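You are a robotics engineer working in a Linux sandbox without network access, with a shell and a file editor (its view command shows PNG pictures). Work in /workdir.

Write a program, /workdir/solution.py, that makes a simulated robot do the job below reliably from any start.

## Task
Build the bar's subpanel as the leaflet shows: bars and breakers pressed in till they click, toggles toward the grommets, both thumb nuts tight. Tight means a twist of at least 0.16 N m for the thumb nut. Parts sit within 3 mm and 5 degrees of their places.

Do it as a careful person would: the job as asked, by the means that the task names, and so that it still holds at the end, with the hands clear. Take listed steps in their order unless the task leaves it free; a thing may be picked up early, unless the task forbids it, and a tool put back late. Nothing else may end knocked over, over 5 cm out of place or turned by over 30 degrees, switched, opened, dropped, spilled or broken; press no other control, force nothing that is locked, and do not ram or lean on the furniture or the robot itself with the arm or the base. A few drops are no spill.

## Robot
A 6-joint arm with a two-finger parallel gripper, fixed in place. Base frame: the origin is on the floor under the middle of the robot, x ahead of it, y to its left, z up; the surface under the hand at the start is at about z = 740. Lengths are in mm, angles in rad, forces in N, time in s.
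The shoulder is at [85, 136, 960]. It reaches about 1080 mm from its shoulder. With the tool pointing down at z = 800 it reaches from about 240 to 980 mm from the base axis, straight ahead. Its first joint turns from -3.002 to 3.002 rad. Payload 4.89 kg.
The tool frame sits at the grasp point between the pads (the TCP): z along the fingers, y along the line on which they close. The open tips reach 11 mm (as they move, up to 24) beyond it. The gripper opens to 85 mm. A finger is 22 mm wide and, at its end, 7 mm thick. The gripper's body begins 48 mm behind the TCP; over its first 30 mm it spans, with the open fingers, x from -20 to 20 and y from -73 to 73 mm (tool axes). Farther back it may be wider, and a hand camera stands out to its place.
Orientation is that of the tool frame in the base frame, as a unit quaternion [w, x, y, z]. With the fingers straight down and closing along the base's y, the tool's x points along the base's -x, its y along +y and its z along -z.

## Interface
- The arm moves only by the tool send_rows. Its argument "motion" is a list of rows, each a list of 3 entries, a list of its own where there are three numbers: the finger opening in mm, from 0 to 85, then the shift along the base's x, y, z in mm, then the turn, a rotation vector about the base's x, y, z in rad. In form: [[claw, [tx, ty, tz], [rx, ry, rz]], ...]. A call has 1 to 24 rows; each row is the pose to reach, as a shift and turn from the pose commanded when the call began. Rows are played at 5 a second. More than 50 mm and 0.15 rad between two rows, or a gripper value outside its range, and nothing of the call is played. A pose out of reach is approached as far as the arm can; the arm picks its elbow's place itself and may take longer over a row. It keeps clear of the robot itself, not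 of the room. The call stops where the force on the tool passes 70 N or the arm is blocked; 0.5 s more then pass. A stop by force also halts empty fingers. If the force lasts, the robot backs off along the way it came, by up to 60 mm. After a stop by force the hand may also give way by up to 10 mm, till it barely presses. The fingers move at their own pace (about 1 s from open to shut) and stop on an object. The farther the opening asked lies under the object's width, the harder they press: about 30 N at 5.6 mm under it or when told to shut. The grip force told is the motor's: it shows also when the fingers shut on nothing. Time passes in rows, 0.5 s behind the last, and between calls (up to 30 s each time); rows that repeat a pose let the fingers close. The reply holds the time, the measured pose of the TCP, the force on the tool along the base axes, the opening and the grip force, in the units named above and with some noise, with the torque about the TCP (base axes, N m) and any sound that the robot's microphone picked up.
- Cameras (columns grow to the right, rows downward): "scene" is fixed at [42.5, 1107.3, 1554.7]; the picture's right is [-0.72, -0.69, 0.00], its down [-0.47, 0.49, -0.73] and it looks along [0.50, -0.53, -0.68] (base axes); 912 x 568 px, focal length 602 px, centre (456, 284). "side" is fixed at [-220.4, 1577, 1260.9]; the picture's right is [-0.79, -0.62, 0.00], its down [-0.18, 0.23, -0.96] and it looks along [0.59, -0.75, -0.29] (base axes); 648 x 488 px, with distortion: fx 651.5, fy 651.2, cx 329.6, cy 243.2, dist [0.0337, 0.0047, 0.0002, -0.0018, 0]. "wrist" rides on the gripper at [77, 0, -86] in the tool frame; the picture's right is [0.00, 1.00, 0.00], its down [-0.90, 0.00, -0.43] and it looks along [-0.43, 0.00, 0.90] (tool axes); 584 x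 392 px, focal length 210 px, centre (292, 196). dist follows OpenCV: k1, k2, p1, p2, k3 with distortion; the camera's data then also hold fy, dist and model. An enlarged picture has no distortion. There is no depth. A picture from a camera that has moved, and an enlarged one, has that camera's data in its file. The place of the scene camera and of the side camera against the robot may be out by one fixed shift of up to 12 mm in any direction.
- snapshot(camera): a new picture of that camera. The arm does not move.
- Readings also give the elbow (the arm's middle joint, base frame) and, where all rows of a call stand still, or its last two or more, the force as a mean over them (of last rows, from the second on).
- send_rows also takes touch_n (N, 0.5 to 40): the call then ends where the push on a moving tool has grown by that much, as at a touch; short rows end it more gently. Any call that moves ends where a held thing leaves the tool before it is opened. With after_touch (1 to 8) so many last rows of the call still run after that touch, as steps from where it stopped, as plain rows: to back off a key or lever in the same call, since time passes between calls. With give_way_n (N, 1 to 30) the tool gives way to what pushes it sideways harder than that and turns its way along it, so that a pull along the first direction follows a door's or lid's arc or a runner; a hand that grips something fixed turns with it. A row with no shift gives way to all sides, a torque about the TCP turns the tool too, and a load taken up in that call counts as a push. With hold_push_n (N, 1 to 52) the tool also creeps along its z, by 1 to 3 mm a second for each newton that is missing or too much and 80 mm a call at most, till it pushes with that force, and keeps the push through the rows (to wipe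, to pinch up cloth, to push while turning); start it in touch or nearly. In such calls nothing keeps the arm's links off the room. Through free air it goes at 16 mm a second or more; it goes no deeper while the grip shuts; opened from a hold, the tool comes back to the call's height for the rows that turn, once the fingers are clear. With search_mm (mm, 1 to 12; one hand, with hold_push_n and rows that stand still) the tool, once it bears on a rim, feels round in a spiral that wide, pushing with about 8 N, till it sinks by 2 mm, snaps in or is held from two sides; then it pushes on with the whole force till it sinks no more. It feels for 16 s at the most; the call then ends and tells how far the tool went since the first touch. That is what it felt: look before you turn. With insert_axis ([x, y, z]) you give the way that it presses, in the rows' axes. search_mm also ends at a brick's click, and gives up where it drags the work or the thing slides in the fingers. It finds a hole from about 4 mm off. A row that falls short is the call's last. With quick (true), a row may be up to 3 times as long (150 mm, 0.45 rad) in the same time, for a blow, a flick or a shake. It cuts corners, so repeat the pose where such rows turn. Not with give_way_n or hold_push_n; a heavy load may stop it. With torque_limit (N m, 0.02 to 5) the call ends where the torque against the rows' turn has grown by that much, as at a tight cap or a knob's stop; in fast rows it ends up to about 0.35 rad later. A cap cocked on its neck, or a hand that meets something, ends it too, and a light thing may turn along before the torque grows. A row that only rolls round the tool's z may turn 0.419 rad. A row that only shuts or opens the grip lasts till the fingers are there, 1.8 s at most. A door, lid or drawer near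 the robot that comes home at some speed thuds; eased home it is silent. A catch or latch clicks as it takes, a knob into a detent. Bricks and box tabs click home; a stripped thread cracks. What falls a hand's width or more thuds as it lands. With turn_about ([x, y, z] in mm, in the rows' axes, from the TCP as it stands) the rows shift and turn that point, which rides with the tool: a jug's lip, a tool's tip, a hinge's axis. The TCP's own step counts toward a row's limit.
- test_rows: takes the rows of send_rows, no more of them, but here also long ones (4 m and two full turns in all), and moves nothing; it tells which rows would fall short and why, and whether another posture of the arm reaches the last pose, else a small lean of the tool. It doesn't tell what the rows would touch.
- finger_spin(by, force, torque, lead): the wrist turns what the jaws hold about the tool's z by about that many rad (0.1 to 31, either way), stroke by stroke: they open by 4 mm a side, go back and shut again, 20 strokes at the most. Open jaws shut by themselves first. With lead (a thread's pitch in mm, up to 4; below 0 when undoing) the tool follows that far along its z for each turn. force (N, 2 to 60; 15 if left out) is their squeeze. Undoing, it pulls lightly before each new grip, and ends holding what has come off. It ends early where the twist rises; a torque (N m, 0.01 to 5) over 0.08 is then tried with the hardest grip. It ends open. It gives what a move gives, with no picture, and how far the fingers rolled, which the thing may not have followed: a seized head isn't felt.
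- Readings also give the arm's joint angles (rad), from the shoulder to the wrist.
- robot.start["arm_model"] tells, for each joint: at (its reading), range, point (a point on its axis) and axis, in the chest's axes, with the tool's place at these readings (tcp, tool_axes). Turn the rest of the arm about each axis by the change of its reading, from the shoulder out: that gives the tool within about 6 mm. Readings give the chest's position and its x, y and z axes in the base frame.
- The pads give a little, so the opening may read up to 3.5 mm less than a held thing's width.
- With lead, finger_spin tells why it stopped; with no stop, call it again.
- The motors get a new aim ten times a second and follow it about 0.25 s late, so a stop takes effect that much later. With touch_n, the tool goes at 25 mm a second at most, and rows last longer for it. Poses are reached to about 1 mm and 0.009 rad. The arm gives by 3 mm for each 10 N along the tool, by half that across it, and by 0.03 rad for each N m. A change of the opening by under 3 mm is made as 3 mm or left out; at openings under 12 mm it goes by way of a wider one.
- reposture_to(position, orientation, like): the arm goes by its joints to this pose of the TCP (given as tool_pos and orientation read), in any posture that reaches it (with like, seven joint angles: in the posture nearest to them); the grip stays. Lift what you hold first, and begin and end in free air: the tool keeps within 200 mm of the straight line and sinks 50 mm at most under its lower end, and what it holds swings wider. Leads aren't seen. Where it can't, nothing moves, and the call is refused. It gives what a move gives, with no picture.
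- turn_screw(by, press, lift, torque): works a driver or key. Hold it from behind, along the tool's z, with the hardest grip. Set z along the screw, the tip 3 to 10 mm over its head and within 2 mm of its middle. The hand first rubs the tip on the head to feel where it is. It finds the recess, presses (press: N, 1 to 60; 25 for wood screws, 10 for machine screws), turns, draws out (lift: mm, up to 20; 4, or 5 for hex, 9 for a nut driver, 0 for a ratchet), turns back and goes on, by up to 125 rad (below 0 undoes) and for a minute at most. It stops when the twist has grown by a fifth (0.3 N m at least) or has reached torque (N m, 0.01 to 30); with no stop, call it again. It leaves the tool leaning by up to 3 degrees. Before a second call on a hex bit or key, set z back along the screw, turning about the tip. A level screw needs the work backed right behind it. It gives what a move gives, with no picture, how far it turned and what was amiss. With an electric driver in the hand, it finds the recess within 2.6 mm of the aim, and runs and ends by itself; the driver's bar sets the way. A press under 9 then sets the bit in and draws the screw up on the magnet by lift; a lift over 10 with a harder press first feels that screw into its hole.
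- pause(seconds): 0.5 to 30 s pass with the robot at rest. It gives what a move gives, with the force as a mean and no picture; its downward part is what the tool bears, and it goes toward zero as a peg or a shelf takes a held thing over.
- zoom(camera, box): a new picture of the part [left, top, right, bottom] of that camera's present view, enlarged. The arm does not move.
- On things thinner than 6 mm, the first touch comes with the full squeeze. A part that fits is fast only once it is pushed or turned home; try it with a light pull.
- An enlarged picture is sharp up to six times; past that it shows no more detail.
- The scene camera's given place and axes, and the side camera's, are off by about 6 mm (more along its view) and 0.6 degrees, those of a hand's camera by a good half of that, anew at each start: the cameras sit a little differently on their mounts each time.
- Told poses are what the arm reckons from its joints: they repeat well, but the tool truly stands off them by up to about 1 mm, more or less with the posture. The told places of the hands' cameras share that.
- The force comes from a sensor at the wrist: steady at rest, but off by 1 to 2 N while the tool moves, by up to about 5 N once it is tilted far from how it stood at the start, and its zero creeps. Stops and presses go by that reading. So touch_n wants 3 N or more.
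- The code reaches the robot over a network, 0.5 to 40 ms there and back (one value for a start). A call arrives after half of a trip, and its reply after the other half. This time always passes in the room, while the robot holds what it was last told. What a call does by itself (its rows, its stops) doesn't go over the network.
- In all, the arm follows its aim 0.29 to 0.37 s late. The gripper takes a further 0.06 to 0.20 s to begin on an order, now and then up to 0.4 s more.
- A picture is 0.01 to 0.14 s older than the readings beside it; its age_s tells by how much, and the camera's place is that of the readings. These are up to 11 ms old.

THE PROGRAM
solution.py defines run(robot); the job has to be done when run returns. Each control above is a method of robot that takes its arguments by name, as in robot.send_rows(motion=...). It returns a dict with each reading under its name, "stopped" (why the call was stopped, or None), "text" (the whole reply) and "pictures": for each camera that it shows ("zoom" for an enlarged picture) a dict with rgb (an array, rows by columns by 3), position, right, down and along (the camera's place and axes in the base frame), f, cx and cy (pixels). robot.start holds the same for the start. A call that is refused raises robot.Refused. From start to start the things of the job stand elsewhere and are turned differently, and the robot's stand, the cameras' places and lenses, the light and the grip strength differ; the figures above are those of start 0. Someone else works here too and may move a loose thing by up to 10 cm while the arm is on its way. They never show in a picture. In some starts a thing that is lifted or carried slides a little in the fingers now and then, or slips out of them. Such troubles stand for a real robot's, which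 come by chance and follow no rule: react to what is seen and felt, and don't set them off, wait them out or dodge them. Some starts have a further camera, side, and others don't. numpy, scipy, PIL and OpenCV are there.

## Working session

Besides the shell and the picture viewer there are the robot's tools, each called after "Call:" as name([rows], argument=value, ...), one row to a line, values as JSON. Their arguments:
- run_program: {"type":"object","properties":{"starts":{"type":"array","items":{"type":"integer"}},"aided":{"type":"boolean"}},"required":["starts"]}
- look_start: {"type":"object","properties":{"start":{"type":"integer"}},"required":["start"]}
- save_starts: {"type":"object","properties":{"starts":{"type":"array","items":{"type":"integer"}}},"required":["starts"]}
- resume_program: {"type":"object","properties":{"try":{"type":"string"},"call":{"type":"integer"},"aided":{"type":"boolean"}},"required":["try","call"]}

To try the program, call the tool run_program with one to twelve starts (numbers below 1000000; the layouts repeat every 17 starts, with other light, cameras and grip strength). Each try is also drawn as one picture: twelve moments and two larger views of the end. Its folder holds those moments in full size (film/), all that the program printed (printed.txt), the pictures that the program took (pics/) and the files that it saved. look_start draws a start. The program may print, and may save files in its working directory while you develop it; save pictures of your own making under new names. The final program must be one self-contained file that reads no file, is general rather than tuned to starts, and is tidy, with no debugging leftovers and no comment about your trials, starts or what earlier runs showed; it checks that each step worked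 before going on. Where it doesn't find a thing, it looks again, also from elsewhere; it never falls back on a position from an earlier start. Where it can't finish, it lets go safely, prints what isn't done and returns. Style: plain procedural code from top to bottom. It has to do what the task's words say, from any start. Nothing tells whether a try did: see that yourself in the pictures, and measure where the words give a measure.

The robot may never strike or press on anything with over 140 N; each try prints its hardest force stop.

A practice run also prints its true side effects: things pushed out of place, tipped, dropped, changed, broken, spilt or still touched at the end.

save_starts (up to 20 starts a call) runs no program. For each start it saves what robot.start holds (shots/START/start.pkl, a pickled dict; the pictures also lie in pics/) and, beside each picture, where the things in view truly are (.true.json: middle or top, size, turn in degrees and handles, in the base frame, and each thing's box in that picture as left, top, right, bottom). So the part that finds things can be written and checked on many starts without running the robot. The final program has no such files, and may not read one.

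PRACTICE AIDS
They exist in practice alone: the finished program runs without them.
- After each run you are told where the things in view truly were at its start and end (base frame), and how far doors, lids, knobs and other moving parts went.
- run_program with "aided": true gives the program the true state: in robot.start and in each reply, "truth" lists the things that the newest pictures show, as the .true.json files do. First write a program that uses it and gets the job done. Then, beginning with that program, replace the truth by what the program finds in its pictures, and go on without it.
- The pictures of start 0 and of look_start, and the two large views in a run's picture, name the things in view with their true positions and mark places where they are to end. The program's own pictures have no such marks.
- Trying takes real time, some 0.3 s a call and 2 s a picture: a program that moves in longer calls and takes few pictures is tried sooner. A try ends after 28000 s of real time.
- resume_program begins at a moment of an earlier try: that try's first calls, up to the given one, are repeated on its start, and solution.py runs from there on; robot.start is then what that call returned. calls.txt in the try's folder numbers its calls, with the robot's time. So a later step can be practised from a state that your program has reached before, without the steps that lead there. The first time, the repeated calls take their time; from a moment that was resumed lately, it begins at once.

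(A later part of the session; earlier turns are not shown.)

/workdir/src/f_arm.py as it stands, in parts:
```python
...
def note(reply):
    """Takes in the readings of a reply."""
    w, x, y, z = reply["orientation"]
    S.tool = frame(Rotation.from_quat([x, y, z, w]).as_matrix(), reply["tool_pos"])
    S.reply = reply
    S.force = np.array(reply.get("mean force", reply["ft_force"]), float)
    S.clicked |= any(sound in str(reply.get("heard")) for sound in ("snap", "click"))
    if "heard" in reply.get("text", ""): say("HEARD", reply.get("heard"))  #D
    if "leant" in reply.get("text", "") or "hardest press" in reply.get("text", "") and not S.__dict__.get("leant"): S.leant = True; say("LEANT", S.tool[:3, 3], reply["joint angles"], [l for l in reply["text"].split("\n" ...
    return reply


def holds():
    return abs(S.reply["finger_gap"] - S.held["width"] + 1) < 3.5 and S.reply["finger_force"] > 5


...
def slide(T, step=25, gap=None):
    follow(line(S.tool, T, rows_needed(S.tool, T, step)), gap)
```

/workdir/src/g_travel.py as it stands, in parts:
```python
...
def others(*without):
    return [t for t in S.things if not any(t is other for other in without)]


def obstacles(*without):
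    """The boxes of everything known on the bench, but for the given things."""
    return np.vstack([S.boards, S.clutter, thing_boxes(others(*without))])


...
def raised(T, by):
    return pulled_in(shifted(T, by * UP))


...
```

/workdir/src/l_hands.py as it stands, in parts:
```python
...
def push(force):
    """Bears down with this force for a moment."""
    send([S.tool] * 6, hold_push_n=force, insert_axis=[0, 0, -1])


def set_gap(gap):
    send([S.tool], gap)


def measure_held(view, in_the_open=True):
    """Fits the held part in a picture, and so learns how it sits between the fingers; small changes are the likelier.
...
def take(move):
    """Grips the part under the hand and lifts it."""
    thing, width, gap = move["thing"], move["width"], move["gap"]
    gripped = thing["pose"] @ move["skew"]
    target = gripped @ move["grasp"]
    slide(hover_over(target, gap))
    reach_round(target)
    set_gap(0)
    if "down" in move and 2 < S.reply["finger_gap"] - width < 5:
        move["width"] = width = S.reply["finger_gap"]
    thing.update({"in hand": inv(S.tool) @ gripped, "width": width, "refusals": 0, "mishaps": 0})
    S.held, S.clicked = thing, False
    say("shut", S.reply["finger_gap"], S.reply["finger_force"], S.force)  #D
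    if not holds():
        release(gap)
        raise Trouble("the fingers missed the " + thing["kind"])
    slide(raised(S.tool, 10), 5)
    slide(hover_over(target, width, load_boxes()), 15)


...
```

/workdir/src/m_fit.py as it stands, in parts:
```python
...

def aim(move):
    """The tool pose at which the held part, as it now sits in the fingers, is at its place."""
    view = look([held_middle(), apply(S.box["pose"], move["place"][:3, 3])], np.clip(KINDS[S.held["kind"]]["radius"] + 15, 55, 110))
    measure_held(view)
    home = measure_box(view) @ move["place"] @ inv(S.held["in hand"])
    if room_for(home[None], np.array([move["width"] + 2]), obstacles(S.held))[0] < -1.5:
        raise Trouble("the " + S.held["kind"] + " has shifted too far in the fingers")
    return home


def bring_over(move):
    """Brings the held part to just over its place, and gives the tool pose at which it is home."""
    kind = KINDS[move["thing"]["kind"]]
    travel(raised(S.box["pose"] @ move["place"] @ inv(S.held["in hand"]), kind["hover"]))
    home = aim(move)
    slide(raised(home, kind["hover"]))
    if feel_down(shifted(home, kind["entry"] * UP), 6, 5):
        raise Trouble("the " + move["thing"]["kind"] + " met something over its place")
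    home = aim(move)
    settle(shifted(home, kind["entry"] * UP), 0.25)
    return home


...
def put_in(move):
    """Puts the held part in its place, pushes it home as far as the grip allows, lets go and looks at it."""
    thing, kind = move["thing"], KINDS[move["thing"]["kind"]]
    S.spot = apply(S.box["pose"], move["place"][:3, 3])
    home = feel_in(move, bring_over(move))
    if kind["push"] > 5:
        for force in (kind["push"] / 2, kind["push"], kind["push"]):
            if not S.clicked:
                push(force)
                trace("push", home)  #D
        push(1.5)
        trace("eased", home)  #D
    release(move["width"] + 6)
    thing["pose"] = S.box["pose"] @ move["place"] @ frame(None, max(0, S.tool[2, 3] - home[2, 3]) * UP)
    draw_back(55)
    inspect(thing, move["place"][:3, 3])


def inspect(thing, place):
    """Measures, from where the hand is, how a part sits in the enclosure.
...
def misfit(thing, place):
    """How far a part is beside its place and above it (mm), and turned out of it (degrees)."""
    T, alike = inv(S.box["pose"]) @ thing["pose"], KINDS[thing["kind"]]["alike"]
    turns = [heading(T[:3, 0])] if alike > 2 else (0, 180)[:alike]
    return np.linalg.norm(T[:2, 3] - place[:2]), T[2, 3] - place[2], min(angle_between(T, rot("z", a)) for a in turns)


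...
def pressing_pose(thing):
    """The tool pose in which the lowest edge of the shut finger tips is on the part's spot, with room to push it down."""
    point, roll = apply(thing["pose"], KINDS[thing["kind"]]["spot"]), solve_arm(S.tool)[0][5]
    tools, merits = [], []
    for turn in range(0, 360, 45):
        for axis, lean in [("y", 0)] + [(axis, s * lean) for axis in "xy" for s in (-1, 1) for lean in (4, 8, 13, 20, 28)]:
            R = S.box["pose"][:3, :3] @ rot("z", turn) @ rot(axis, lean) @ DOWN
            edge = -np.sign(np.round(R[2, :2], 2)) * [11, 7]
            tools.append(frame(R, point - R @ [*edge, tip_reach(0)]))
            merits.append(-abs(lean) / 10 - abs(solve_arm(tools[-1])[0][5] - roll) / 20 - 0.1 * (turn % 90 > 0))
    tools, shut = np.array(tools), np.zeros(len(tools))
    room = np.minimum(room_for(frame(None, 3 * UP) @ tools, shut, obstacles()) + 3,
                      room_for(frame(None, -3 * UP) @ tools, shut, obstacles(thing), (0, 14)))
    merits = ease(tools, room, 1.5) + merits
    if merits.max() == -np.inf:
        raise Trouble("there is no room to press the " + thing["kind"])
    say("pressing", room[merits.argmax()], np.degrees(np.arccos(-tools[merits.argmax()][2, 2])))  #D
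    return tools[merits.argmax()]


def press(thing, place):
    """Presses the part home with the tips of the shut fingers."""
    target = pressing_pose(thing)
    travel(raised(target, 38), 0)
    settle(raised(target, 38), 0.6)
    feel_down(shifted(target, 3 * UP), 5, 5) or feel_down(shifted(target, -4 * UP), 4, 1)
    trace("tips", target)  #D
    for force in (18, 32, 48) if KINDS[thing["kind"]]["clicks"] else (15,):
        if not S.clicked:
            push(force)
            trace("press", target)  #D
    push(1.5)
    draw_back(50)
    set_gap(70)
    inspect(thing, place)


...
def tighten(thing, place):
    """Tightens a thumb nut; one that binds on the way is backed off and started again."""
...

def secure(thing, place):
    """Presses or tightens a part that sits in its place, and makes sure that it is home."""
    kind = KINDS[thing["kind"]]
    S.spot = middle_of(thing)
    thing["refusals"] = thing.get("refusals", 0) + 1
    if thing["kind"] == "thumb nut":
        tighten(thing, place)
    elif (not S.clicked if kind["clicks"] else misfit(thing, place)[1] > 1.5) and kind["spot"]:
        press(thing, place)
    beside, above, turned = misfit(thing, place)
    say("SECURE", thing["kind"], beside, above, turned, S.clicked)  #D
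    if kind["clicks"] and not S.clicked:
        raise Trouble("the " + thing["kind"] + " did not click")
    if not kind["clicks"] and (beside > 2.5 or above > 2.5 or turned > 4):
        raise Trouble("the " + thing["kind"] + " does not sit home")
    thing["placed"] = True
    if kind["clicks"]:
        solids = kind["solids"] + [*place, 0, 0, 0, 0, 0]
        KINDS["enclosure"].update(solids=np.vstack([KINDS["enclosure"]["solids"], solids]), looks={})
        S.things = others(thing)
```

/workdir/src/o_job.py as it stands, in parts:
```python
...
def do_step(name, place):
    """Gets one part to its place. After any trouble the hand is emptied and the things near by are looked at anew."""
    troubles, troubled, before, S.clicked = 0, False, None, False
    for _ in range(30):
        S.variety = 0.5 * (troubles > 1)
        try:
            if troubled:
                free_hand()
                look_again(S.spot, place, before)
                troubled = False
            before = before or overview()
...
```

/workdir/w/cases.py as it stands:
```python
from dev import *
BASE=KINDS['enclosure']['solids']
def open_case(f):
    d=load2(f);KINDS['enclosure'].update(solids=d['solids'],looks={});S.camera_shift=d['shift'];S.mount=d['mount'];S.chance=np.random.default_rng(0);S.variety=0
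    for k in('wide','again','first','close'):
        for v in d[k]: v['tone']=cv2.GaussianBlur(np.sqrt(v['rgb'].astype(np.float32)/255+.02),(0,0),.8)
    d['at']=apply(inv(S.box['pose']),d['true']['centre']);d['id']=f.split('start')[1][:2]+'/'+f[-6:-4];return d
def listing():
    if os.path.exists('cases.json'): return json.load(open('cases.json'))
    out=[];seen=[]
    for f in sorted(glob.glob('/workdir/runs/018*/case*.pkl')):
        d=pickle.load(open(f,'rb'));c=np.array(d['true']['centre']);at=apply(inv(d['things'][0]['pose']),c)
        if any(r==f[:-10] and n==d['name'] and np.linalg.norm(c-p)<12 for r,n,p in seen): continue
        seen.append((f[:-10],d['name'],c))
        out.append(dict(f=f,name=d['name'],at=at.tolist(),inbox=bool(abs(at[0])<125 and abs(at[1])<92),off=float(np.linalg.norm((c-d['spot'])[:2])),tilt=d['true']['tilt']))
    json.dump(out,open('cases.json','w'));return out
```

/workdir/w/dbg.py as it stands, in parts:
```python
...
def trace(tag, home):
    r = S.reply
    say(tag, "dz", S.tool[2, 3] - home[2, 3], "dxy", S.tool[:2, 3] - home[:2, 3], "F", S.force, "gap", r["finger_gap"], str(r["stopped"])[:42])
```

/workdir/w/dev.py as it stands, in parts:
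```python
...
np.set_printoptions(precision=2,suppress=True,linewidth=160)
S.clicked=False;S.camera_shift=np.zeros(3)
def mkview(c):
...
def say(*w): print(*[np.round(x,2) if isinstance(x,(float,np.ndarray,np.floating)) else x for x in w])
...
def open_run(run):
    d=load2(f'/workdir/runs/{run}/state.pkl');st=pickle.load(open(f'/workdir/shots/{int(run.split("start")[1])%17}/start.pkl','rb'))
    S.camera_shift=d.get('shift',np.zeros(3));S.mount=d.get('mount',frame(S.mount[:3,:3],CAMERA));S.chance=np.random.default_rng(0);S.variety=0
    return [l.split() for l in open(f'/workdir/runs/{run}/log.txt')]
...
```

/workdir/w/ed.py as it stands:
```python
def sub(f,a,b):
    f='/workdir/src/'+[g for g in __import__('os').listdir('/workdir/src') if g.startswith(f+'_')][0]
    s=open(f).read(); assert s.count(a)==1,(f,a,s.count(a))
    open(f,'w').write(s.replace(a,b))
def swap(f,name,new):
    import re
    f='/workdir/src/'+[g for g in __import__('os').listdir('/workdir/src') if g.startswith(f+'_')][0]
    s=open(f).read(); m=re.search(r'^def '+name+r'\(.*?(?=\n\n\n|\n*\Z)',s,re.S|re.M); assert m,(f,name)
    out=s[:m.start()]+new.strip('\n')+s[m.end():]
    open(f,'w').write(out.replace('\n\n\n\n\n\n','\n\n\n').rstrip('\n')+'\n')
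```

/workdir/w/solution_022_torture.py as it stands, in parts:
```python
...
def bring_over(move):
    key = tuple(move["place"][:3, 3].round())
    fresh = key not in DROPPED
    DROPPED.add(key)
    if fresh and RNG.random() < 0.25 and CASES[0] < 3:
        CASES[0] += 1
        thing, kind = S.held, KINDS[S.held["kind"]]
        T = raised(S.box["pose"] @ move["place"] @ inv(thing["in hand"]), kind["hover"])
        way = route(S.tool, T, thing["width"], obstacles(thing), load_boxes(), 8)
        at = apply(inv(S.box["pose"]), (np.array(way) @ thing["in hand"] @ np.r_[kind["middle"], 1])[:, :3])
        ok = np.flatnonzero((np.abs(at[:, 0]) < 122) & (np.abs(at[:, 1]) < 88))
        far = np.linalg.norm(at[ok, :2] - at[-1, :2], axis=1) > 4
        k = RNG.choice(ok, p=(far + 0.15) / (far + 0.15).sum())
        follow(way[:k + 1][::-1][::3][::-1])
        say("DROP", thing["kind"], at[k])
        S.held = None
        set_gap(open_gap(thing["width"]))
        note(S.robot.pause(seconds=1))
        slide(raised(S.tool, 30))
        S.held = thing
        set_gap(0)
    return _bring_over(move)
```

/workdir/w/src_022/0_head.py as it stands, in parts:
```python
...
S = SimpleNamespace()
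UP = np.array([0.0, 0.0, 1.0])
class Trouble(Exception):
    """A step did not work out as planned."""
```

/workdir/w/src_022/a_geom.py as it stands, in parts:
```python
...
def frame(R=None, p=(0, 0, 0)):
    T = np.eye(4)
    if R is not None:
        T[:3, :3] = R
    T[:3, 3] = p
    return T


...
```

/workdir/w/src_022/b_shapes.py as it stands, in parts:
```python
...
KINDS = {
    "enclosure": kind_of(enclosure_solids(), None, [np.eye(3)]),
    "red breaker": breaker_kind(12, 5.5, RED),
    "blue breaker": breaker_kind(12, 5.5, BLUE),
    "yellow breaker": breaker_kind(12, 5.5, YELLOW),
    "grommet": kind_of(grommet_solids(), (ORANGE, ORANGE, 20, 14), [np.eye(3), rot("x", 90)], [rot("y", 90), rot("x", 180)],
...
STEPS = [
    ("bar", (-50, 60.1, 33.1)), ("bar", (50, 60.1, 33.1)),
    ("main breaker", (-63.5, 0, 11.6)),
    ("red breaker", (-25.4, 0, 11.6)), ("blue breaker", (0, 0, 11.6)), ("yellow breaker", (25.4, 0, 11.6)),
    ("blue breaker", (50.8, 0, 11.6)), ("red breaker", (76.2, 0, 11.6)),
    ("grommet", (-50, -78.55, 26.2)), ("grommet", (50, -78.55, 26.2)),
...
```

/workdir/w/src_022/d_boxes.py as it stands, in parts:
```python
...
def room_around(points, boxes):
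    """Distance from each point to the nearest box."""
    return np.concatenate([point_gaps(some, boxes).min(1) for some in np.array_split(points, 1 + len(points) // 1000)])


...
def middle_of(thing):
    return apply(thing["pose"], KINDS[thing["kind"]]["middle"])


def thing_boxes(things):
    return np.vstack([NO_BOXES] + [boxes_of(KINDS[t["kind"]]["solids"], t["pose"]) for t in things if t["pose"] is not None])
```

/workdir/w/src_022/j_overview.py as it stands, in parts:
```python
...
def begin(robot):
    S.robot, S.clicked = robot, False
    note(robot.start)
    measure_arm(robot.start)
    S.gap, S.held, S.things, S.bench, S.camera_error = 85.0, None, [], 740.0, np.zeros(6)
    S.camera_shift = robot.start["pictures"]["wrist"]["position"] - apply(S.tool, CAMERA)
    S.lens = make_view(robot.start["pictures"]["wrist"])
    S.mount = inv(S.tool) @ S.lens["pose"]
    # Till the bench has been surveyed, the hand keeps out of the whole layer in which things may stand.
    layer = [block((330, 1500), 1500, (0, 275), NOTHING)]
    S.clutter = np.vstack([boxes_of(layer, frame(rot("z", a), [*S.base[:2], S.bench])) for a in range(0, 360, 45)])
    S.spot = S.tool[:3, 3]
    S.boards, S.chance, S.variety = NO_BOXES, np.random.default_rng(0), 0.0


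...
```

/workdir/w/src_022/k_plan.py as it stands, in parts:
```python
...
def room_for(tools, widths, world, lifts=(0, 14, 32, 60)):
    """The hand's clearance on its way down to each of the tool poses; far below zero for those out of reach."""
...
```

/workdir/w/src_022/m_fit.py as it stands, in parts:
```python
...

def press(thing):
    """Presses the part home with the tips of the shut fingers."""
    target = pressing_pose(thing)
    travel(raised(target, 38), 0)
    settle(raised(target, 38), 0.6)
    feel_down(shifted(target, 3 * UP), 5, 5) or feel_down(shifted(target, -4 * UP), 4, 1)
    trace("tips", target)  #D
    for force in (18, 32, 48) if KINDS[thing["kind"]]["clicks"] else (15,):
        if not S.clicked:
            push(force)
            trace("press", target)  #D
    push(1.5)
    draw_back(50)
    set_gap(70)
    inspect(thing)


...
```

```bash
cd /workdir/w && python3 - <<'E'
from ed import *
sub('f','''    S.clicked |= any(sound in str(reply.get("heard")) for sound in ("snap", "click"))
''','''    heard = str(reply.get("heard"))
    S.snaps, S.pops = S.snaps + heard.count("snap"), S.pops + heard.count("pop")
''')
sub('f','''def holds():
''','''def clicked():
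    """Whether a part has clicked home in this step, and every one that popped out meanwhile has too."""
    return S.snaps > S.pops


def holds():
''')
sub('j','S.robot, S.clicked = robot, False','S.robot, S.snaps, S.pops, S.latched = robot, 0, 0, []')
sub('l','S.held, S.clicked = thing, False','S.held = thing')
sub('o','troubles, troubled, before, S.clicked = 0, False, None, False','troubles, troubled, before, S.snaps, S.pops = 0, False, None, 0, 0')
sub('m','''            if not S.clicked:
                push(force)
                trace("push"''','''            if not clicked():
                push(force)
                trace("push"''')
sub('m','def aim(move):','def aim(move, in_the_open=False):')
sub('m','    measure_held(view)\n','    measure_held(view, in_the_open)\n')
sub('m','''    home = aim(move)
    slide(raised(home, kind["hover"]))''','''    home = aim(move, in_the_open=True)
    slide(raised(home, kind["hover"]))''')
sub('m','''    tools, shut = np.array(tools), np.zeros(len(tools))
    room = np.minimum(room_for(frame(None, 3 * UP) @ tools, shut, obstacles()) + 3,
                      room_for(frame(None, -3 * UP) @ tools, shut, obstacles(thing), (0, 14)))
''','''    tools, shut, world = np.array(tools), np.zeros(len(tools)), obstacles()
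    around = world[room_around(world[:, :3], thing_boxes([thing])) > 2]
    room = np.minimum(room_for(frame(None, 3 * UP) @ tools, shut, world) + 3,
                      room_for(frame(None, -3 * UP) @ tools, shut, around, (0, 14)))
''')
sub('m','def press(thing, place):','def press(thing):')
sub('m','''        if not S.clicked:
            push(force)
            trace("press"''','''        if not clicked():
            push(force)
            trace("press"''')
sub('m','''    set_gap(70)
    inspect(thing, place)''','''    set_gap(70)''')
swap('m','secure','''
def secure(thing, place):
    """Presses or tightens a part that sits in its place, and makes sure that it is home."""
    kind = KINDS[thing["kind"]]
    S.spot = middle_of(thing)
    thing["refusals"] = thing.get("refusals", 0) + 1
    if thing["kind"] == "thumb nut":
        tighten(thing, place)
    elif (not clicked() if kind["clicks"] else misfit(thing, place)[1] > 1.5) and kind["spot"]:
        press(thing)
        inspect(thing, place)
    for neighbour in reversed(S.latched):
        if kind["clicks"] and S.pops and not clicked():
            press(neighbour)
    beside, above, turned = misfit(thing, place)
    say("SECURE", thing["kind"], beside, above, turned, clicked())  #D
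    if kind["clicks"] and not clicked():
        raise Trouble("the " + thing["kind"] + " did not click")
    if not kind["clicks"] and (beside > 2.5 or above > 2.5 or turned > 4):
        raise Trouble("the " + thing["kind"] + " does not sit home")
    thing["placed"] = True
    if kind["clicks"]:
        solids = kind["solids"] + [*place, 0, 0, 0, 0, 0]
        KINDS["enclosure"].update(solids=np.vstack([KINDS["enclosure"]["solids"], solids]), looks={})
        S.things, S.latched = others(thing), S.latched + [thing]
''')
E
sed -i 's/^S.clicked=False;/S.snaps=S.pops=0;S.latched=[];/' dev.py; cat > t32.py <<'E'
from dev import *
L=open_run('024_start126')
S.things=[S.box];ths=[]
for name,place in STEPS[:8]:
    t=dict(kind=name,pose=S.box['pose']@frame(None,np.add(place,[.4,.3,.8])),placed=True);ths.append(t)
    S.things=[S.box,t];T=pressing_pose(t);S.things=[S.box]
    KINDS['enclosure']['solids']=np.vstack([KINDS['enclosure']['solids'],KINDS[name]['solids']+[*place,0,0,0,0,0]])
for t in ths: pressing_pose(t)
E
OMP_NUM_THREADS=1 python3 t32.py; cd .. && ./build.sh w/dbg.py && python3 w/undef.py; cat src/a_geom.py src/h_survey.py src/i_parts.py
```

```text
pressing 5.95 0.0
pressing 5.95 0.0
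pressing 6.0 0.0
pressing 6.0 0.0
pressing 6.0 0.0
pressing 6.0 0.0
pressing 6.0 0.0
pressing 6.0 0.0
pressing 6.75 0.0
pressing 6.75 0.0
pressing 6.8 0.0
pressing 5.6 0.0
pressing 5.6 0.0
pressing 5.6 0.0
pressing 5.6 0.0
pressing 6.4 0.0
peak MB 93 cpu 3
undefined set() unused set()
# ---------------------------------------------------------------- frames


def rot(axis, degrees):
    return Rotation.from_euler(axis, degrees, degrees=True).as_matrix()


def frame(R=None, p=(0, 0, 0)):
    T = np.eye(4)
    if R is not None:
        T[:3, :3] = R
    T[:3, 3] = p
    return T


def inv(T):
    return frame(T[:3, :3].T, -T[:3, :3].T @ T[:3, 3])


def apply(T, points):
    return np.asarray(points, float) @ T[:3, :3].T + T[:3, 3]


def shifted(T, by):
    return frame(T[:3, :3], T[:3, 3] + by)


def nudged(T, step):
    """T moved in its own axes by a shift and a rotation vector."""
    return T @ frame(Rotation.from_rotvec(step[3:]).as_matrix(), step[:3])


def turn_of(R):
    return Rotation.from_matrix(R[:3, :3]).as_rotvec()


def angle_between(A, B):
    return np.degrees(np.linalg.norm(turn_of(A[:3, :3].T @ B[:3, :3])))


def unit(v):
    return v / (np.linalg.norm(v, axis=-1, keepdims=True) + 1e-12)


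def heading(v):
    return np.degrees(np.arctan2(v[1], v[0]))
# ---------------------------------------------------------------- finding the enclosure


def ground_grid(centre, reach, step):
    points = square(reach, step)
    side = int(round(np.sqrt(len(points))))
    return points.reshape(side, side, 3) + [centre[0], centre[1], S.bench]


def strip_poses(view, centre):
    """The likeliest poses of the enclosure, told by its long copper strip on the black platform."""
    ground = ground_grid(centre, 600, 4)
    pixels = project(view, ground + 12 * UP)
    copper, dark = painted(view, COPPER, pixels), painted(view, BLACK, pixels)
    found = []
    for a in range(0, 360, 4):
        x, y, _ = (square(100, 4) @ rot("z", a)).T.reshape(3, 51, 51)
        score = 1.0
        for image, low, high in ((copper, 11, 29), (dark, -34, 6), (dark, 33, 45)):
            band = (np.abs(x) < 86) & (y > low) & (y < high)
            score = score * cv2.filter2D(image, -1, band / band.sum())
        found.append((score.max(), frame(rot("z", a), ground.reshape(-1, 3)[score.argmax()])))
    peaks = [f for k, f in enumerate(found) if f[0] >= max(found[k - 1][0], found[(k + 1) % len(found)][0])]
    return [T for score, T in sorted(peaks, key=lambda f: -f[0])[:4] if score > 0.1]


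def match_lengthwise(view, poses):
    """The enclosure's best pose along the length of these; its row of like stabs makes several look right."""
    return max((refine([view], "enclosure", T @ frame(None, [x, 0, 0]), height=5) for T in poses for x in range(-72, 73, 12)),
               key=lambda f: f[1])


def find_enclosure():
    """Looks down from high up, first where the scene camera points and then all round."""
    scene = S.robot.start["pictures"]["scene"]
    hint = scene["position"] + scene["along"] * (S.bench - scene["position"][2]) / scene["along"][2]
    for turn in (0, 25, -25, 60, -60, 100, -100):
        facing = outward(hint) + turn
        target = np.array([*(S.base + rot("z", facing) @ [740, 0, 0])[:2], S.bench])
        if not go_look(target, 560, [facing]):
            continue
        for rough in strip_poses(look(target, 400), target):
            close = look(rough[:3, 3], 190)
            found = search([close], "enclosure", rough[:3, 3], 70, KINDS["enclosure"]["usual"], 4)
            T, quality = match_lengthwise(close, [P for _, P in found])
            say("enclosure", quality)  #D
            if quality > 0.45:
                return T
    raise Trouble("the enclosure was not found")


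def calibrate(views, T):
    """Finds the hand camera's error on its mount, together with the enclosure's pose, from views of it."""
    kind = KINDS["enclosure"]
    prior = np.diag(1 / np.array([20, 20, 1, 0.002, 0.002, 0.1, 3, 3, 3, 0.005, 0.005, 0.005]) ** 2)
    T = frame(rot("z", heading(T[:3, 0])), [*T[:2, 3], S.bench])
    state = np.concatenate([np.zeros(6), S.camera_error])

    def errors_at(x, seen):
        return np.concatenate([edge_errors(dict(v, pose=nudged(v["told"], x[6:])), nudged(T, x[:6]), t) for v, t in seen])

    # Each view is first matched by itself, since together they disagree by the camera's error.
    singles = [refine([v], "enclosure", search_near([v], "enclosure", T, 12), height=4)[0] for v in views]
    for window in (1.0, 1.5, 1.0, 0.7):
        seen = [(v, terms) for v, P in zip(views, singles) for terms in [edge_terms(v, kind, P, window, NO_BOXES)] if terms]
        terms = [np.concatenate([t[k] for _, t in seen]) for k in range(5)]
        for width in (10, 3, 1.5, window, window):
            errors = errors_at(state, seen)
            J = np.array([errors_at(state + d, seen) - errors for d in 1e-5 * np.eye(12)]).T / 1e-5
            weights = edge_weights(terms, errors, width) / 10
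            state = state - np.linalg.solve(J.T @ (J * weights[:, None]) + prior, J.T @ (weights * errors) + prior @ state)
        S.camera_error = state[6:]
        singles = [nudged(T, state[:6])] * len(views)
        for v in views:
            v["pose"] = nudged(v["told"], S.camera_error)
    return singles[0]


def search_near(views, name, T, reach, blockers=NO_BOXES):
    """The best pose within reach of T that is turned as T is."""
    step = max(1.5, reach / 6)
    shifts = square(reach, step)
    scores = np.mean([likeness(v, name, [T], shifts, step, blockers) for v in views], 0)
    return shifted(T, shifts[scores.argmax()])
# ---------------------------------------------------------------- finding the parts

SURE, LIKELY = 0.58, 0.44


def best_views(views, point, radius, blockers, count):
    """The views that show a ring round the point most fully and most nearly from above."""
    ring = point + radius * np.array([rot("z", a)[0] for a in range(0, 360, 45)] + [0 * UP])
    merits = [np.mean(in_picture(v, project(v, ring)) & ~hidden(v, ring, blockers)) ** 3
              * unit(v["pose"][:3, 3] - point)[2] ** 2 * np.sqrt(v["f"] / np.linalg.norm(v["pose"][:3, 3] - point)) for v in views]
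    return [views[k] for k in np.argsort(merits)[::-1][:count] if merits[k] > 0.4 * max(merits) > 0]


def identify(views, name, spot, reach, blockers, rests):
    """The likeliest pose of the kind near a spot on the bench, as a thing; None if nothing there is like it."""
    kind = KINDS[name]
    views = best_views(views, spot + 20 * UP, (1.1 if name == "cover" else 0.7) * kind["radius"], blockers, 2)
    rough = search(views[:1], name, spot, reach, rests, blockers=blockers) if views else []
    fine = [refine(views, name, T, blockers) for score, T in rough[:3] if score > max(0.2, 0.85 * rough[0][0])]
    return max((dict(kind=name, pose=T, quality=quality, placed=False) for T, quality in fine),
               key=lambda t: t["quality"], default=None)


def without_pins(boxes):
    """Studs, pegs and stabs may reach into a part's holes and slots."""
    return boxes[boxes[:, 3:6].max(1) > 12]


def overlaps(thing, boxes):
    return least_gaps(thing["pose"][None], boxes_of(KINDS[thing["kind"]]["solids"], frame()), without_pins(boxes), 0)[0] < -4


def sightings(views, name, count, blockers, rests):
    """The things of the kind that show in the views, best first; the search ends once count of them are sure."""
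    kind = KINDS[name]
    spots = []
    for view in views:
        if name == "cover" or view["f"] > 1.2 * S.lens["f"]:
            centre = on_level(view, np.array(view["rgb"].shape[1::-1]) / 2, S.bench)
            spots += likely_spots(view, name, ground_grid(centre, 300, 2), grown(blockers, 2))
    found, tried = [], []
    for _, spot in sorted(spots, key=lambda s: -s[0]):
        if len(tried) > 10 + 3 * count or sum(t["quality"] > SURE for t in found) >= count:
            break
        if any(np.linalg.norm(spot - other) < min(30, 0.6 * kind["radius"]) for other in tried):
            continue
        tried.append(spot)
        thing = identify(views, name, spot, 110 if name == "cover" else 0.75 * kind["radius"], blockers, rests)
        if thing and thing["quality"] > 0.3 and not overlaps(thing, blockers):
            rivals = [t for t in found if overlaps(thing, thing_boxes([t]))]
            if all(t["quality"] < thing["quality"] for t in rivals):
                found = [t for t in found if not any(t is rival for rival in rivals)] + [thing]
    return sorted(found, key=lambda t: -t["quality"])


def yellowness(views, thing):
    """How much more yellow than the bench a thing's middle looks; this tells brass from silver."""
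    points = apply(thing["pose"], KINDS[thing["kind"]]["middle"] + square(3, 1.5) + [15, 0, 0])
    shares = []
    for view in best_views(views, middle_of(thing), 30, blockers_of(thing), 5):
        colour = sample(view["rgb"], project(view, points)).mean(0) / np.percentile(view["rgb"], 85, axis=(0, 1))
        shares.append(1 - colour[2] / colour[0])
    return np.mean(shares or [0])


# ---------------------------------------------------------------- finding what else stands on the bench


def depth_points(view, partners):
    """Points on the view's edges, each at the height at which the partner views agree with it best."""
    def reduced(v):
        lens = np.array([[v["f"], 0, v["centre"][0] - 0.25], [0, v["f"], v["centre"][1] - 0.25], [0, 0, 1.5]]) / 1.5
        return cv2.resize(v["tone"].mean(2), None, fx=1 / 1.5, fy=1 / 1.5, interpolation=cv2.INTER_AREA), lens

    def local_mean(image):
        return cv2.blur(image, (5, 5))

    grey, lens = reduced(view)
    mean = local_mean(grey)
    spread = local_mean(grey * grey) - mean * mean
    eye, to_ray = view["pose"][:3, 3], view["pose"][:3, :3] @ np.linalg.inv(lens)
    drops = 1 / np.linspace(1 / (eye[2] - S.bench - 290), 1 / (eye[2] + 20), 150)
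    v, u = np.nonzero(cv2.Canny((grey * 250).astype(np.uint8), 20, 50))
    votes = np.zeros((len(drops), len(u)), np.float32)
    for partner in partners:
        image, other_lens = reduced(partner)
        for k, drop in enumerate(drops):
            warp = other_lens @ partner["pose"][:3, :3].T @ (drop * to_ray - np.outer(eye - partner["pose"][:3, 3], to_ray[2]))
            seen = cv2.warpPerspective(image, warp, grey.shape[::-1], flags=cv2.INTER_LINEAR | cv2.WARP_INVERSE_MAP)
            level = local_mean(seen)
            agreement = 2 * (local_mean(seen * grey) - level * mean) / (local_mean(seen * seen) - level * level + spread + 2e-5)
            votes[k] += cv2.blur(np.maximum(agreement * (np.abs(level - mean) < 0.15), 0) ** 2, (3, 3))[v, u]
    best = votes.argmax(0)
    rival = np.where(np.abs(np.arange(len(drops))[:, None] - best) > 8, votes, 0).max(0)
    rays = np.column_stack([u, v, np.ones(len(u))]) @ to_ray.T
    points = eye - rays * (drops[best] / rays[:, 2])[:, None]
    points = points[(votes.max(0) > np.maximum(1.4, rival + 0.3)) & (rays[:, 2] < -0.3)]
    points = points[(points[:, 2] > S.bench + 9) & (points[:, 2] < S.bench + 285)]
    return points[~hidden(view, points, grown(view["hand"], 3))]


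def find_boards(points):
    """The boxes of the leaflets that lean on their stands, from the points that lie on them."""
    boards, lean = [NO_BOXES], np.tan(np.radians(27))
    normals = np.array([rot("z", a)[:2, 1] for a in range(360)])
    while True:
        tall = points[points[:, 2] > S.bench + 80]
        feet = (tall[:, :2] @ normal - (tall[:, 2] - S.bench) * lean for normal in normals)
        votes = np.array([np.histogram(foot, 1000, (-2000, 2000))[0] for foot in feet])
        votes = ndimage.uniform_filter1d(votes * 3.0, 3, axis=1)
        turn, cell = np.unravel_index(votes.argmax(), votes.shape)
        if votes.max() < 200:
            return np.vstack(boards)
        T = frame(rot("z", turn), [*(normals[turn] * (cell * 4 - 1998)), S.bench])
        local = apply(inv(T), points)
        along = np.sort(local[(np.abs(local[:, 1] - local[:, 2] * lean) < 7) & (local[:, 2] > 60), 0])
        first = (np.searchsorted(along, along + 425) - np.arange(len(along))).argmax()
        low, high = np.percentile(along[(along >= along[first]) & (along < along[first] + 425)], [0.5, 99.5])
        # What was not seen of its width is most likely at the end that is far from the work.
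        work = apply(inv(T), S.box["pose"][:3, 3])[0]
        span = [end + s * np.clip(420 - (high - low), 5, 70 if s * (end - work) > 0 else 25) for s, end in ((-1, low), (1, high))]
        boards += [boxes_of([block(span, (0, 299), (-40, 2), NOTHING)], T @ frame(rot("x", 63))),
                   boxes_of([block(span, (100, 200), (0, 170), NOTHING)], T)]
        points = points[room_around(points, np.vstack(boards)) > 18]


def columns(points):
    """Boxes that stand on the bench and reach up to the points, wherever these make up a body of some size."""
    cells, cell_of, counts = np.unique(np.floor(points[:, :2] / 10).astype(int), axis=0, return_inverse=True, return_counts=True)
    solids, taken = [], []
    for k in np.flatnonzero(counts >= 6):
        inside = points[cell_of.ravel() == k]
        top = np.sort(inside[:, 2])[-3]
        if (inside[:, 2] > top - 12).sum() >= 6:
            solids.append(block(*np.percentile(inside[:, :2], [10, 90], axis=0).T + [-1.5, 1.5], (S.bench, top + 2), NOTHING))
            taken.append(cells[k] - cells.min(0))
    if not solids:
        return NO_BOXES
    solids, at = np.array(solids), tuple(np.transpose(taken))
    grid = np.zeros(np.ptp(cells, axis=0) + 1, bool)
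    grid[at] = True
    body = ndimage.label(grid, np.ones((3, 3)))[0][at]
    return boxes_of(solids[np.bincount(body, solids[:, 5] > 15)[body] >= 8], frame())
```

```bash
cd /workdir && cp -r src w/src_025; cd w && OMP_NUM_THREADS=1 timeout 500 python3 mock.py 80/05 2>&1 | tail -4
```

```text
shut 43.4 25 (0 0 0)
down False -3 (0 0 0) 43.4
done
peak MB 210 cpu 110
```

Call:
run_program(starts=[126,119,122,124,129,130,131,132])

```text
start 126: the program ran to its end; ended at 1535 s after 708 calls; force stops 0; side effects: none; picture: runs/025_start126/film.png
truly, at the start (base frame, mm): cable grommet middle [425.0, 423.0, 755.0], turned -141.0 degrees; cable grommet middle [336.0, 408.0, 755.0], turned 25.0 degrees; subpanel cover middle [392.0, 864.0, 762.0], turned 176.0 degrees; main breaker middle [504.0, 275.0, 765.0], turned 38.0 degrees; red breaker middle [625.0, 482.0, 774.0], turned -4.0 degrees; blue breaker middle [378.0, 203.0, 752.0], turned 96.0 degrees; yellow breaker middle [535.0, 409.0, 774.0], turned 95.0 degrees; blue breaker middle [314.0, 617.0, 752.0], turned -21.0 degrees; red breaker middle [321.0, 316.0, 752.0], turned -88.0 degrees; neutral bar middle [409.0, 633.0, 746.0], turned 36.0 degrees; ground bar middle [367.0, 508.0, 746.0], turned 131.0 degrees; thumb nut middle [611.0, 333.0, 751.0], turned -171.0 degrees; thumb nut middle [409.0, 363.0, 751.0], turned 54.0 degrees; black plug middle [370.0, 117.0, 746.0], turned -90.0 degrees; yellow plug middle [405.0, 37.0, 746.0], turned -90.0 degrees; green plug middle [602.0, 127.0, 746.0], turned -90.0 degrees
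truly, at the end (base frame, mm): cable grommet middle [437.0, 625.0, 781.0], turned 90.0 degrees; cable grommet middle [437.0, 525.0, 781.0], turned -90.0 degrees; subpanel cover middle [516.0, 575.0, 806.0], turned 90.0 degrees; main breaker middle [515.0, 639.0, 786.0], turned -90.0 degrees; red breaker middle [515.0, 600.0, 786.0], turned -90.0 degrees; blue breaker middle [515.0, 575.0, 786.0], turned -90.0 degrees; yellow breaker middle [515.0, 550.0, 786.0], turned -90.0 degrees; blue breaker middle [515.0, 524.0, 786.0], turned -90.0 degrees; red breaker middle [515.0, 499.0, 786.0], turned -90.0 degrees; neutral bar middle [575.0, 625.0, 783.0], turned 90.0 degrees; ground bar middle [575.0, 525.0, 783.0], turned -90.0 degrees; thumb nut middle [515.0, 473.0, 815.0], turned 134.0 degrees; thumb nut middle [515.0, 677.0, 815.0], turned -64.0 degrees; subpanel leaflet middle [749.0, 575.0, 873.0], turned -90.0 degrees; green plug middle [602.0, 127.0, 746.0], turned -90.0 degrees; black plug middle [370.0, 117.0, 746.0], turned -90.0 degrees
The subpanel is built.

start 119: the program ran to its end; ended at 1744 s after 813 calls; force stops 0; side effects: none; picture: runs/025_start119/film.png
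truly, at the start (base frame, mm): cable grommet middle [437.0, 711.0, 755.0], turned 111.0 degrees; cable grommet middle [481.0, 475.0, 755.0], turned -57.0 degrees; subpanel cover middle [514.0, 906.0, 762.0], turned -3.0 degrees; main breaker middle [634.0, 387.0, 765.0], turned 79.0 degrees; red breaker middle [428.0, 559.0, 752.0], turned 60.0 degrees; blue breaker middle [425.0, 314.0, 752.0], turned -123.0 degrees; yellow breaker middle [526.0, 361.0, 752.0], turned 114.0 degrees; blue breaker middle [414.0, 426.0, 752.0], turned 95.0 degrees; red breaker middle [660.0, 442.0, 752.0], turned -99.0 degrees; neutral bar middle [533.0, 493.0, 746.0], turned 106.0 degrees; ground bar middle [529.0, 781.0, 746.0], turned 153.0 degrees; thumb nut middle [487.0, 716.0, 751.0], turned 40.0 degrees; thumb nut middle [748.0, 407.0, 751.0], turned -96.0 degrees
truly, at the end (base frame, mm): cable grommet middle [536.0, 575.0, 781.0], turned -90.0 degrees; cable grommet middle [537.0, 675.0, 781.0], turned -90.0 degrees; subpanel cover middle [616.0, 625.0, 806.0], turned 90.0 degrees; main breaker middle [615.0, 689.0, 786.0], turned -91.0 degrees; red breaker middle [615.0, 549.0, 786.0], turned -90.0 degrees; blue breaker middle [615.0, 574.0, 786.0], turned -90.0 degrees; yellow breaker middle [615.0, 600.0, 786.0], turned -90.0 degrees; blue breaker middle [615.0, 625.0, 786.0], turned -89.0 degrees; red breaker middle [615.0, 650.0, 786.0], turned -90.0 degrees; neutral bar middle [675.0, 675.0, 783.0], turned -90.0 degrees; ground bar middle [675.0, 575.0, 783.0], turned 90.0 degrees; thumb nut middle [615.0, 727.0, 815.0], turned 95.0 degrees; thumb nut middle [615.0, 523.0, 815.0], turned 24.0 degrees; subpanel leaflet middle [827.0, 658.0, 873.0], turned -89.0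 degrees; green plug middle [702.0, 177.0, 746.0], turned -90.0 degrees; black plug middle [470.0, 167.0, 746.0], turned -90.0 degrees
The subpanel is built.

start 122: the program ran to its end; ended at 1686 s after 742 calls; force stops 0; side effects: none; picture: runs/025_start122/film.png
truly, at the start (base frame, mm): cable grommet middle [594.0, -623.0, 755.0], turned 27.0 degrees; cable grommet middle [424.0, -512.0, 755.0], turned -25.0 degrees; subpanel cover middle [927.0, -404.0, 762.0], turned 84.0 degrees; main breaker middle [267.0, -335.0, 765.0], turned -169.0 degrees; red breaker middle [345.0, -414.0, 752.0], turned 47.0 degrees; blue breaker middle [468.0, -585.0, 752.0], turned -164.0 degrees; yellow breaker middle [316.0, -582.0, 752.0], turned 39.0 degrees; blue breaker middle [470.0, -367.0, 752.0], turned -159.0 degrees; red breaker middle [273.0, -475.0, 752.0], turned -144.0 degrees; neutral bar middle [766.0, -375.0, 746.0], turned 157.0 degrees; ground bar middle [693.0, -383.0, 746.0], turned -161.0 degrees; thumb nut middle [377.0, -302.0, 751.0], turned -90.0 degrees; thumb nut middle [478.0, -501.0, 752.0], turned -35.0 degrees; green plug middle [177.0, -602.0, 746.0], turned 180.0 degrees; red plug middle [67.0, -575.0, 746.0], turned -180.0 degrees; blue plug middle [122.0, -629.0, 746.0], turned -180.0 degrees
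truly, at the end (base frame, mm): cable grommet middle [575.0, -436.0, 781.0], turned 180.0 degrees; cable grommet middle [676.0, -437.0, 781.0], turned -180.0 degrees; subpanel cover middle [625.0, -515.0, 806.0], turned -180.0 degrees; main breaker middle [688.0, -515.0, 786.0], turned -180.0 degrees; red breaker middle [650.0, -515.0, 786.0], turned -180.0 degrees; blue breaker middle [625.0, -515.0, 786.0], turned 180.0 degrees; yellow breaker middle [600.0, -515.0, 786.0], turned -180.0 degrees; blue breaker middle [574.0, -515.0, 786.0], turned -180.0 degrees; red breaker middle [549.0, -515.0, 786.0], turned -180.0 degrees; neutral bar middle [675.0, -575.0, 783.0], turned 180.0 degrees; ground bar middle [575.0, -575.0, 783.0], turned 180.0 degrees; thumb nut middle [523.0, -515.0, 815.0], turned -96.0 degrees; thumb nut middle [727.0, -515.0, 815.0], turned -84.0 degrees; subpanel leaflet middle [625.0, -749.0, 873.0], turned 180.0 degrees; green plug middle [177.0, -602.0, 746.0], turned 180.0 degrees; black plug middle [167.0, -370.0, 746.0], turned -180.0 degrees
solution.py:1740: RuntimeWarning: invalid value encountered in arccos
  say("take", thing["kind"], move["width"], quality, step_of(thing["pose"], T, np.eye(3), kind["middle"]), "lean", np.degrees(np.arccos(-S.tool[2, 2])), "narrow" * int(move["gap"] < open_gap(move["width"])))  #D
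The subpanel is built.

start 124: the program ran to its end; ended at 2092 s after 907 calls; force stops 0; side effects: none; picture: runs/025_start124/film.png
truly, at the start (base frame, mm): cable grommet middle [824.0, -303.0, 755.0], turned 27.0 degrees; cable grommet middle [629.0, -351.0, 755.0], turned 98.0 degrees; subpanel cover middle [973.0, -454.0, 762.0], turned 104.0 degrees; main breaker middle [461.0, -430.0, 765.0], turned 25.0 degrees; red breaker middle [359.0, -343.0, 752.0], turned -107.0 degrees; blue breaker middle [567.0, -586.0, 752.0], turned -154.0 degrees; yellow breaker middle [421.0, -671.0, 752.0], turned 143.0 degrees; blue breaker middle [719.0, -331.0, 774.0], turned 14.0 degrees; red breaker middle [436.0, -539.0, 774.0], turned -163.0 degrees; neutral bar middle [557.0, -411.0, 746.0], turned 76.0 degrees; ground bar middle [664.0, -397.0, 746.0], turned 172.0 degrees; thumb nut middle [785.0, -406.0, 751.0], turned -119.0 degrees; thumb nut middle [612.0, -305.0, 751.0], turned 177.0 degrees; black plug middle [267.0, -370.0, 746.0], turned 180.0 degrees; yellow plug middle [187.0, -405.0, 746.0], turned 180.0 degrees; green plug middle [277.0, -602.0, 746.0], turned 180.0 degrees
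truly, at the end (base frame, mm): cable grommet middle [775.0, -437.0, 781.0], turned 180.0 degrees; cable grommet middle [674.0, -437.0, 781.0], turned 180.0 degrees; subpanel cover middle [724.0, -514.0, 806.0], turned 180.0 degrees; main breaker middle [788.0, -515.0, 786.0], turned 180.0 degrees; red breaker middle [649.0, -515.0, 786.0], turned 180.0 degrees; blue breaker middle [674.0, -515.0, 786.0], turned 180.0 degrees; yellow breaker middle [699.0, -515.0, 786.0], turned -180.0 degrees; blue breaker middle [725.0, -515.0, 786.0], turned -180.0 degrees; red breaker middle [750.0, -515.0, 786.0], turned -180.0 degrees; neutral bar middle [775.0, -575.0, 783.0], turned 0.0 degrees; ground bar middle [675.0, -575.0, 783.0], turned 0.0 degrees; thumb nut middle [623.0, -515.0, 815.0], turned -81.0 degrees; thumb nut middle [827.0, -515.0, 815.0], turned -81.0 degrees; subpanel leaflet middle [733.0, -750.0, 873.0], turned 180.0 degrees; cover rest middle [942.0, -439.0, 746.0], turned -171.0 degrees; green plug middle [277.0, -602.0, 746.0], turned 180.0 degrees
The subpanel is built.

start 129: the program ran to its end; ended at 1856 s after 829 calls; force stops 0; side effects: none; picture: runs/025_start129/film.png
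truly, at the start (base frame, mm): cable grommet middle [834.0, -557.0, 755.0], turned -52.0 degrees; cable grommet middle [608.0, -321.0, 755.0], turned -164.0 degrees; subpanel cover middle [953.0, -470.0, 762.0], turned -86.0 degrees; main breaker middle [523.0, -362.0, 765.0], turned -38.0 degrees; red breaker middle [535.0, -466.0, 774.0], turned -3.0 degrees; blue breaker middle [355.0, -455.0, 752.0], turned 25.0 degrees; yellow breaker middle [464.0, -555.0, 752.0], turned -109.0 degrees; blue breaker middle [401.0, -726.0, 752.0], turned -81.0 degrees; red breaker middle [329.0, -340.0, 752.0], turned 146.0 degrees; neutral bar middle [420.0, -389.0, 746.0], turned -84.0 degrees; ground bar middle [636.0, -403.0, 746.0], turned -42.0 degrees; thumb nut middle [783.0, -308.0, 751.0], turned -73.0 degrees; thumb nut middle [751.0, -394.0, 751.0], turned 176.0 degrees; black plug middle [217.0, -370.0, 746.0], turned -180.0 degrees
truly, at the end (base frame, mm): cable grommet middle [625.0, -437.0, 781.0], turned 180.0 degrees; cable grommet middle [725.0, -437.0, 781.0], turned 0.0 degrees; subpanel cover middle [674.0, -515.0, 806.0], turned 180.0 degrees; main breaker middle [739.0, -515.0, 786.0], turned 180.0 degrees; red breaker middle [700.0, -515.0, 786.0], turned 180.0 degrees; blue breaker middle [675.0, -515.0, 786.0], turned 180.0 degrees; yellow breaker middle [650.0, -515.0, 786.0], turned -180.0 degrees; blue breaker middle [624.0, -515.0, 786.0], turned 180.0 degrees; red breaker middle [599.0, -515.0, 786.0], turned 180.0 degrees; neutral bar middle [725.0, -575.0, 783.0], turned 180.0 degrees; ground bar middle [625.0, -575.0, 783.0], turned -180.0 degrees; thumb nut middle [777.0, -515.0, 815.0], turned -81.0 degrees; thumb nut middle [573.0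, -515.0, 815.0], turned 71.0 degrees; subpanel leaflet middle [700.0, -741.0, 873.0], turned -177.0 degrees; green plug middle [227.0, -602.0, 746.0], turned 180.0 degrees; black plug middle [217.0, -370.0, 746.0], turned -180.0 degrees
solution.py:1740: RuntimeWarning: invalid value encountered in arccos
  say("take", thing["kind"], move["width"], quality, step_of(thing["pose"], T, np.eye(3), kind["middle"]), "lean", np.degrees(np.arccos(-S.tool[2, 2])), "narrow" * int(move["gap"] < open_gap(move["width"])))  #D
The subpanel is built.

start 130: the program ran to its end; ended at 1608 s after 743 calls; force stops 0; side effects: none; picture: runs/025_start130/film.png
truly, at the start (base frame, mm): cable grommet middle [760.0, -343.0, 755.0], turned -156.0 degrees; cable grommet middle [766.0, -467.0, 755.0], turned 15.0 degrees; subpanel cover middle [896.0, -409.0, 762.0], turned -82.0 degrees; main breaker middle [392.0, -316.0, 765.0], turned -2.0 degrees; red breaker middle [369.0, -510.0, 752.0], turned 121.0 degrees; blue breaker middle [264.0, -541.0, 752.0], turned -171.0 degrees; yellow breaker middle [286.0, -342.0, 752.0], turned -164.0 degrees; blue breaker middle [451.0, -406.0, 752.0], turned -50.0 degrees; red breaker middle [332.0, -655.0, 752.0], turned -58.0 degrees; neutral bar middle [541.0, -341.0, 746.0], turned -75.0 degrees; ground bar middle [688.0, -316.0, 746.0], turned -179.0 degrees; thumb nut middle [491.0, -592.0, 750.0], turned -89.0 degrees; thumb nut middle [708.0, -379.0, 751.0], turned 64.0 degrees
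truly, at the end (base frame, mm): cable grommet middle [575.0, -437.0, 781.0], turned 0.0 degrees; cable grommet middle [675.0, -436.0, 781.0], turned 0.0 degrees; subpanel cover middle [625.0, -515.0, 806.0], turned 180.0 degrees; main breaker middle [688.0, -515.0, 786.0], turned -180.0 degrees; red breaker middle [650.0, -515.0, 786.0], turned -180.0 degrees; blue breaker middle [574.0, -515.0, 786.0], turned -180.0 degrees; yellow breaker middle [599.0, -515.0, 786.0], turned -180.0 degrees; blue breaker middle [625.0, -515.0, 786.0], turned 180.0 degrees; red breaker middle [549.0, -515.0, 786.0], turned -180.0 degrees; neutral bar middle [675.0, -575.0, 783.0], turned 0.0 degrees; ground bar middle [575.0, -575.0, 783.0], turned 0.0 degrees; thumb nut middle [727.0, -515.0, 815.0], turned 76.0 degrees; thumb nut middle [523.0, -515.0, 815.0], turned 31.0 degrees; subpanel leaflet middle [651.0, -737.0, 873.0], turned 180.0 degrees; green plug middle [177.0, -602.0, 746.0], turned 180.0 degrees; black plug middle [167.0, -370.0, 746.0], turned 180.0 degrees
The subpanel is built.

start 131: the program ran to its end; ended at 2099 s after 913 calls; force stops 0; side effects: none; picture: runs/025_start131/film.png
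truly, at the start (base frame, mm): cable grommet middle [701.0, -398.0, 755.0], turned 46.0 degrees; cable grommet middle [710.0, -237.0, 755.0], turned -158.0 degrees; subpanel cover middle [419.0, -556.0, 762.0], turned 127.0 degrees; main breaker middle [805.0, -335.0, 765.0], turned -104.0 degrees; red breaker middle [927.0, -142.0, 752.0], turned 162.0 degrees; blue breaker middle [641.0, -175.0, 752.0], turned -105.0 degrees; yellow breaker middle [788.0, -29.0, 752.0], turned -12.0 degrees; blue breaker middle [786.0, -178.0, 752.0], turned 120.0 degrees; red breaker middle [688.0, -107.0, 752.0], turned -136.0 degrees; neutral bar middle [864.0, -229.0, 746.0], turned 67.0 degrees; ground bar middle [750.0, -381.0, 746.0], turned 120.0 degrees; thumb nut middle [710.0, -474.0, 751.0], turned -107.0 degrees; thumb nut middle [435.0, -383.0, 751.0], turned -11.0 degrees; green plug middle [828.0, 53.0, 746.0], turned 45.0 degrees; blue plug middle [848.0, 111.0, 746.0], turned 45.0 degrees; wiring chart middle [902.0, 328.0, 873.0], turned 45.0 degrees
truly, at the end (base frame, mm): cable grommet middle [592.0, -416.0, 781.0], turned 45.0 degrees; cable grommet middle [664.0, -346.0, 781.0], turned -135.0 degrees; subpanel cover middle [574.0, -325.0, 806.0], turned 45.0 degrees; main breaker middle [528.0, -370.0, 786.0], turned 45.0 degrees; red breaker middle [555.0, -343.0, 786.0], turned 45.0 degrees; blue breaker middle [609.0, -289.0, 786.0], turned 45.0 degrees; yellow breaker middle [591.0, -307.0, 786.0], turned 45.0 degrees; blue breaker middle [573.0, -325.0, 786.0], turned 45.0 degrees; red breaker middle [627.0, -271.0, 786.0], turned 45.0 degrees; neutral bar middle [495.0, -318.0, 783.0], turned 45.0 degrees; ground bar middle [566.0, -247.0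, 783.0], turned 45.0 degrees; thumb nut middle [501.0, -397.0, 815.0], turned -54.0 degrees; thumb nut middle [645.0, -253.0, 815.0], turned -139.0 degrees; subpanel leaflet middle [408.0, -160.0, 873.0], turned 45.0 degrees; green plug middle [828.0, 53.0, 746.0], turned 45.0 degrees; cover rest middle [419.0, -556.0, 746.0], turned 37.0 degrees
solution.py:1740: RuntimeWarning: invalid value encountered in arccos
  say("take", thing["kind"], move["width"], quality, step_of(thing["pose"], T, np.eye(3), kind["middle"]), "lean", np.degrees(np.arccos(-S.tool[2, 2])), "narrow" * int(move["gap"] < open_gap(move["width"])))  #D
The subpanel is built.

start 132: the program ran to its end; ended at 1794 s after 773 calls; force stops 0; side effects: none; picture: runs/025_start132/film.png
truly, at the start (base frame, mm): cable grommet middle [619.0, 775.0, 755.0], turned -17.0 degrees; cable grommet middle [428.0, 479.0, 755.0], turned 98.0 degrees; subpanel cover middle [604.0, 893.0, 762.0], turned 5.0 degrees; main breaker middle [448.0, 554.0, 765.0], turned -165.0 degrees; red breaker middle [464.0, 341.0, 752.0], turned -61.0 degrees; blue breaker middle [728.0, 275.0, 752.0], turned 116.0 degrees; yellow breaker middle [482.0, 259.0, 752.0], turned -74.0 degrees; blue breaker middle [421.0, 411.0, 752.0], turned 126.0 degrees; red breaker middle [682.0, 399.0, 752.0], turned 116.0 degrees; neutral bar middle [481.0, 691.0, 746.0], turned 48.0 degrees; ground bar middle [484.0, 746.0, 746.0], turned -6.0 degrees; thumb nut middle [547.0, 466.0, 751.0], turned 152.0 degrees; thumb nut middle [574.0, 365.0, 751.0], turned -172.0 degrees; black plug middle [470.0, 167.0, 746.0], turned -90.0 degrees; yellow plug middle [505.0, 87.0, 746.0], turned -90.0 degrees; green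 plug middle [702.0, 177.0, 746.0], turned -90.0 degrees
truly, at the end (base frame, mm): cable grommet middle [537.0, 574.0, 781.0], turned 90.0 degrees; cable grommet middle [536.0, 675.0, 781.0], turned -90.0 degrees; subpanel cover middle [616.0, 624.0, 806.0], turned -90.0 degrees; main breaker middle [615.0, 689.0, 786.0], turned -90.0 degrees; red breaker middle [615.0, 549.0, 786.0], turned -90.0 degrees; blue breaker middle [615.0, 625.0, 786.0], turned -90.0 degrees; yellow breaker middle [615.0, 600.0, 786.0], turned -90.0 degrees; blue breaker middle [615.0, 574.0, 786.0], turned -90.0 degrees; red breaker middle [615.0, 650.0, 786.0], turned -90.0 degrees; neutral bar middle [675.0, 675.0, 783.0], turned -90.0 degrees; ground bar middle [675.0, 575.0, 783.0], turned 90.0 degrees; thumb nut middle [615.0, 523.0, 815.0], turned 144.0 degrees; thumb nut middle [615.0, 727.0, 815.0], turned -46.0 degrees; subpanel leaflet middle [845.0, 589.0, 873.0], turned -91.0 degrees; green plug middle [702.0, 177.0, 746.0], turned -90.0 degrees; cover rest middle [604.0, 893.0, 746.0], turned -85.0 degrees
The subpanel is built.
```

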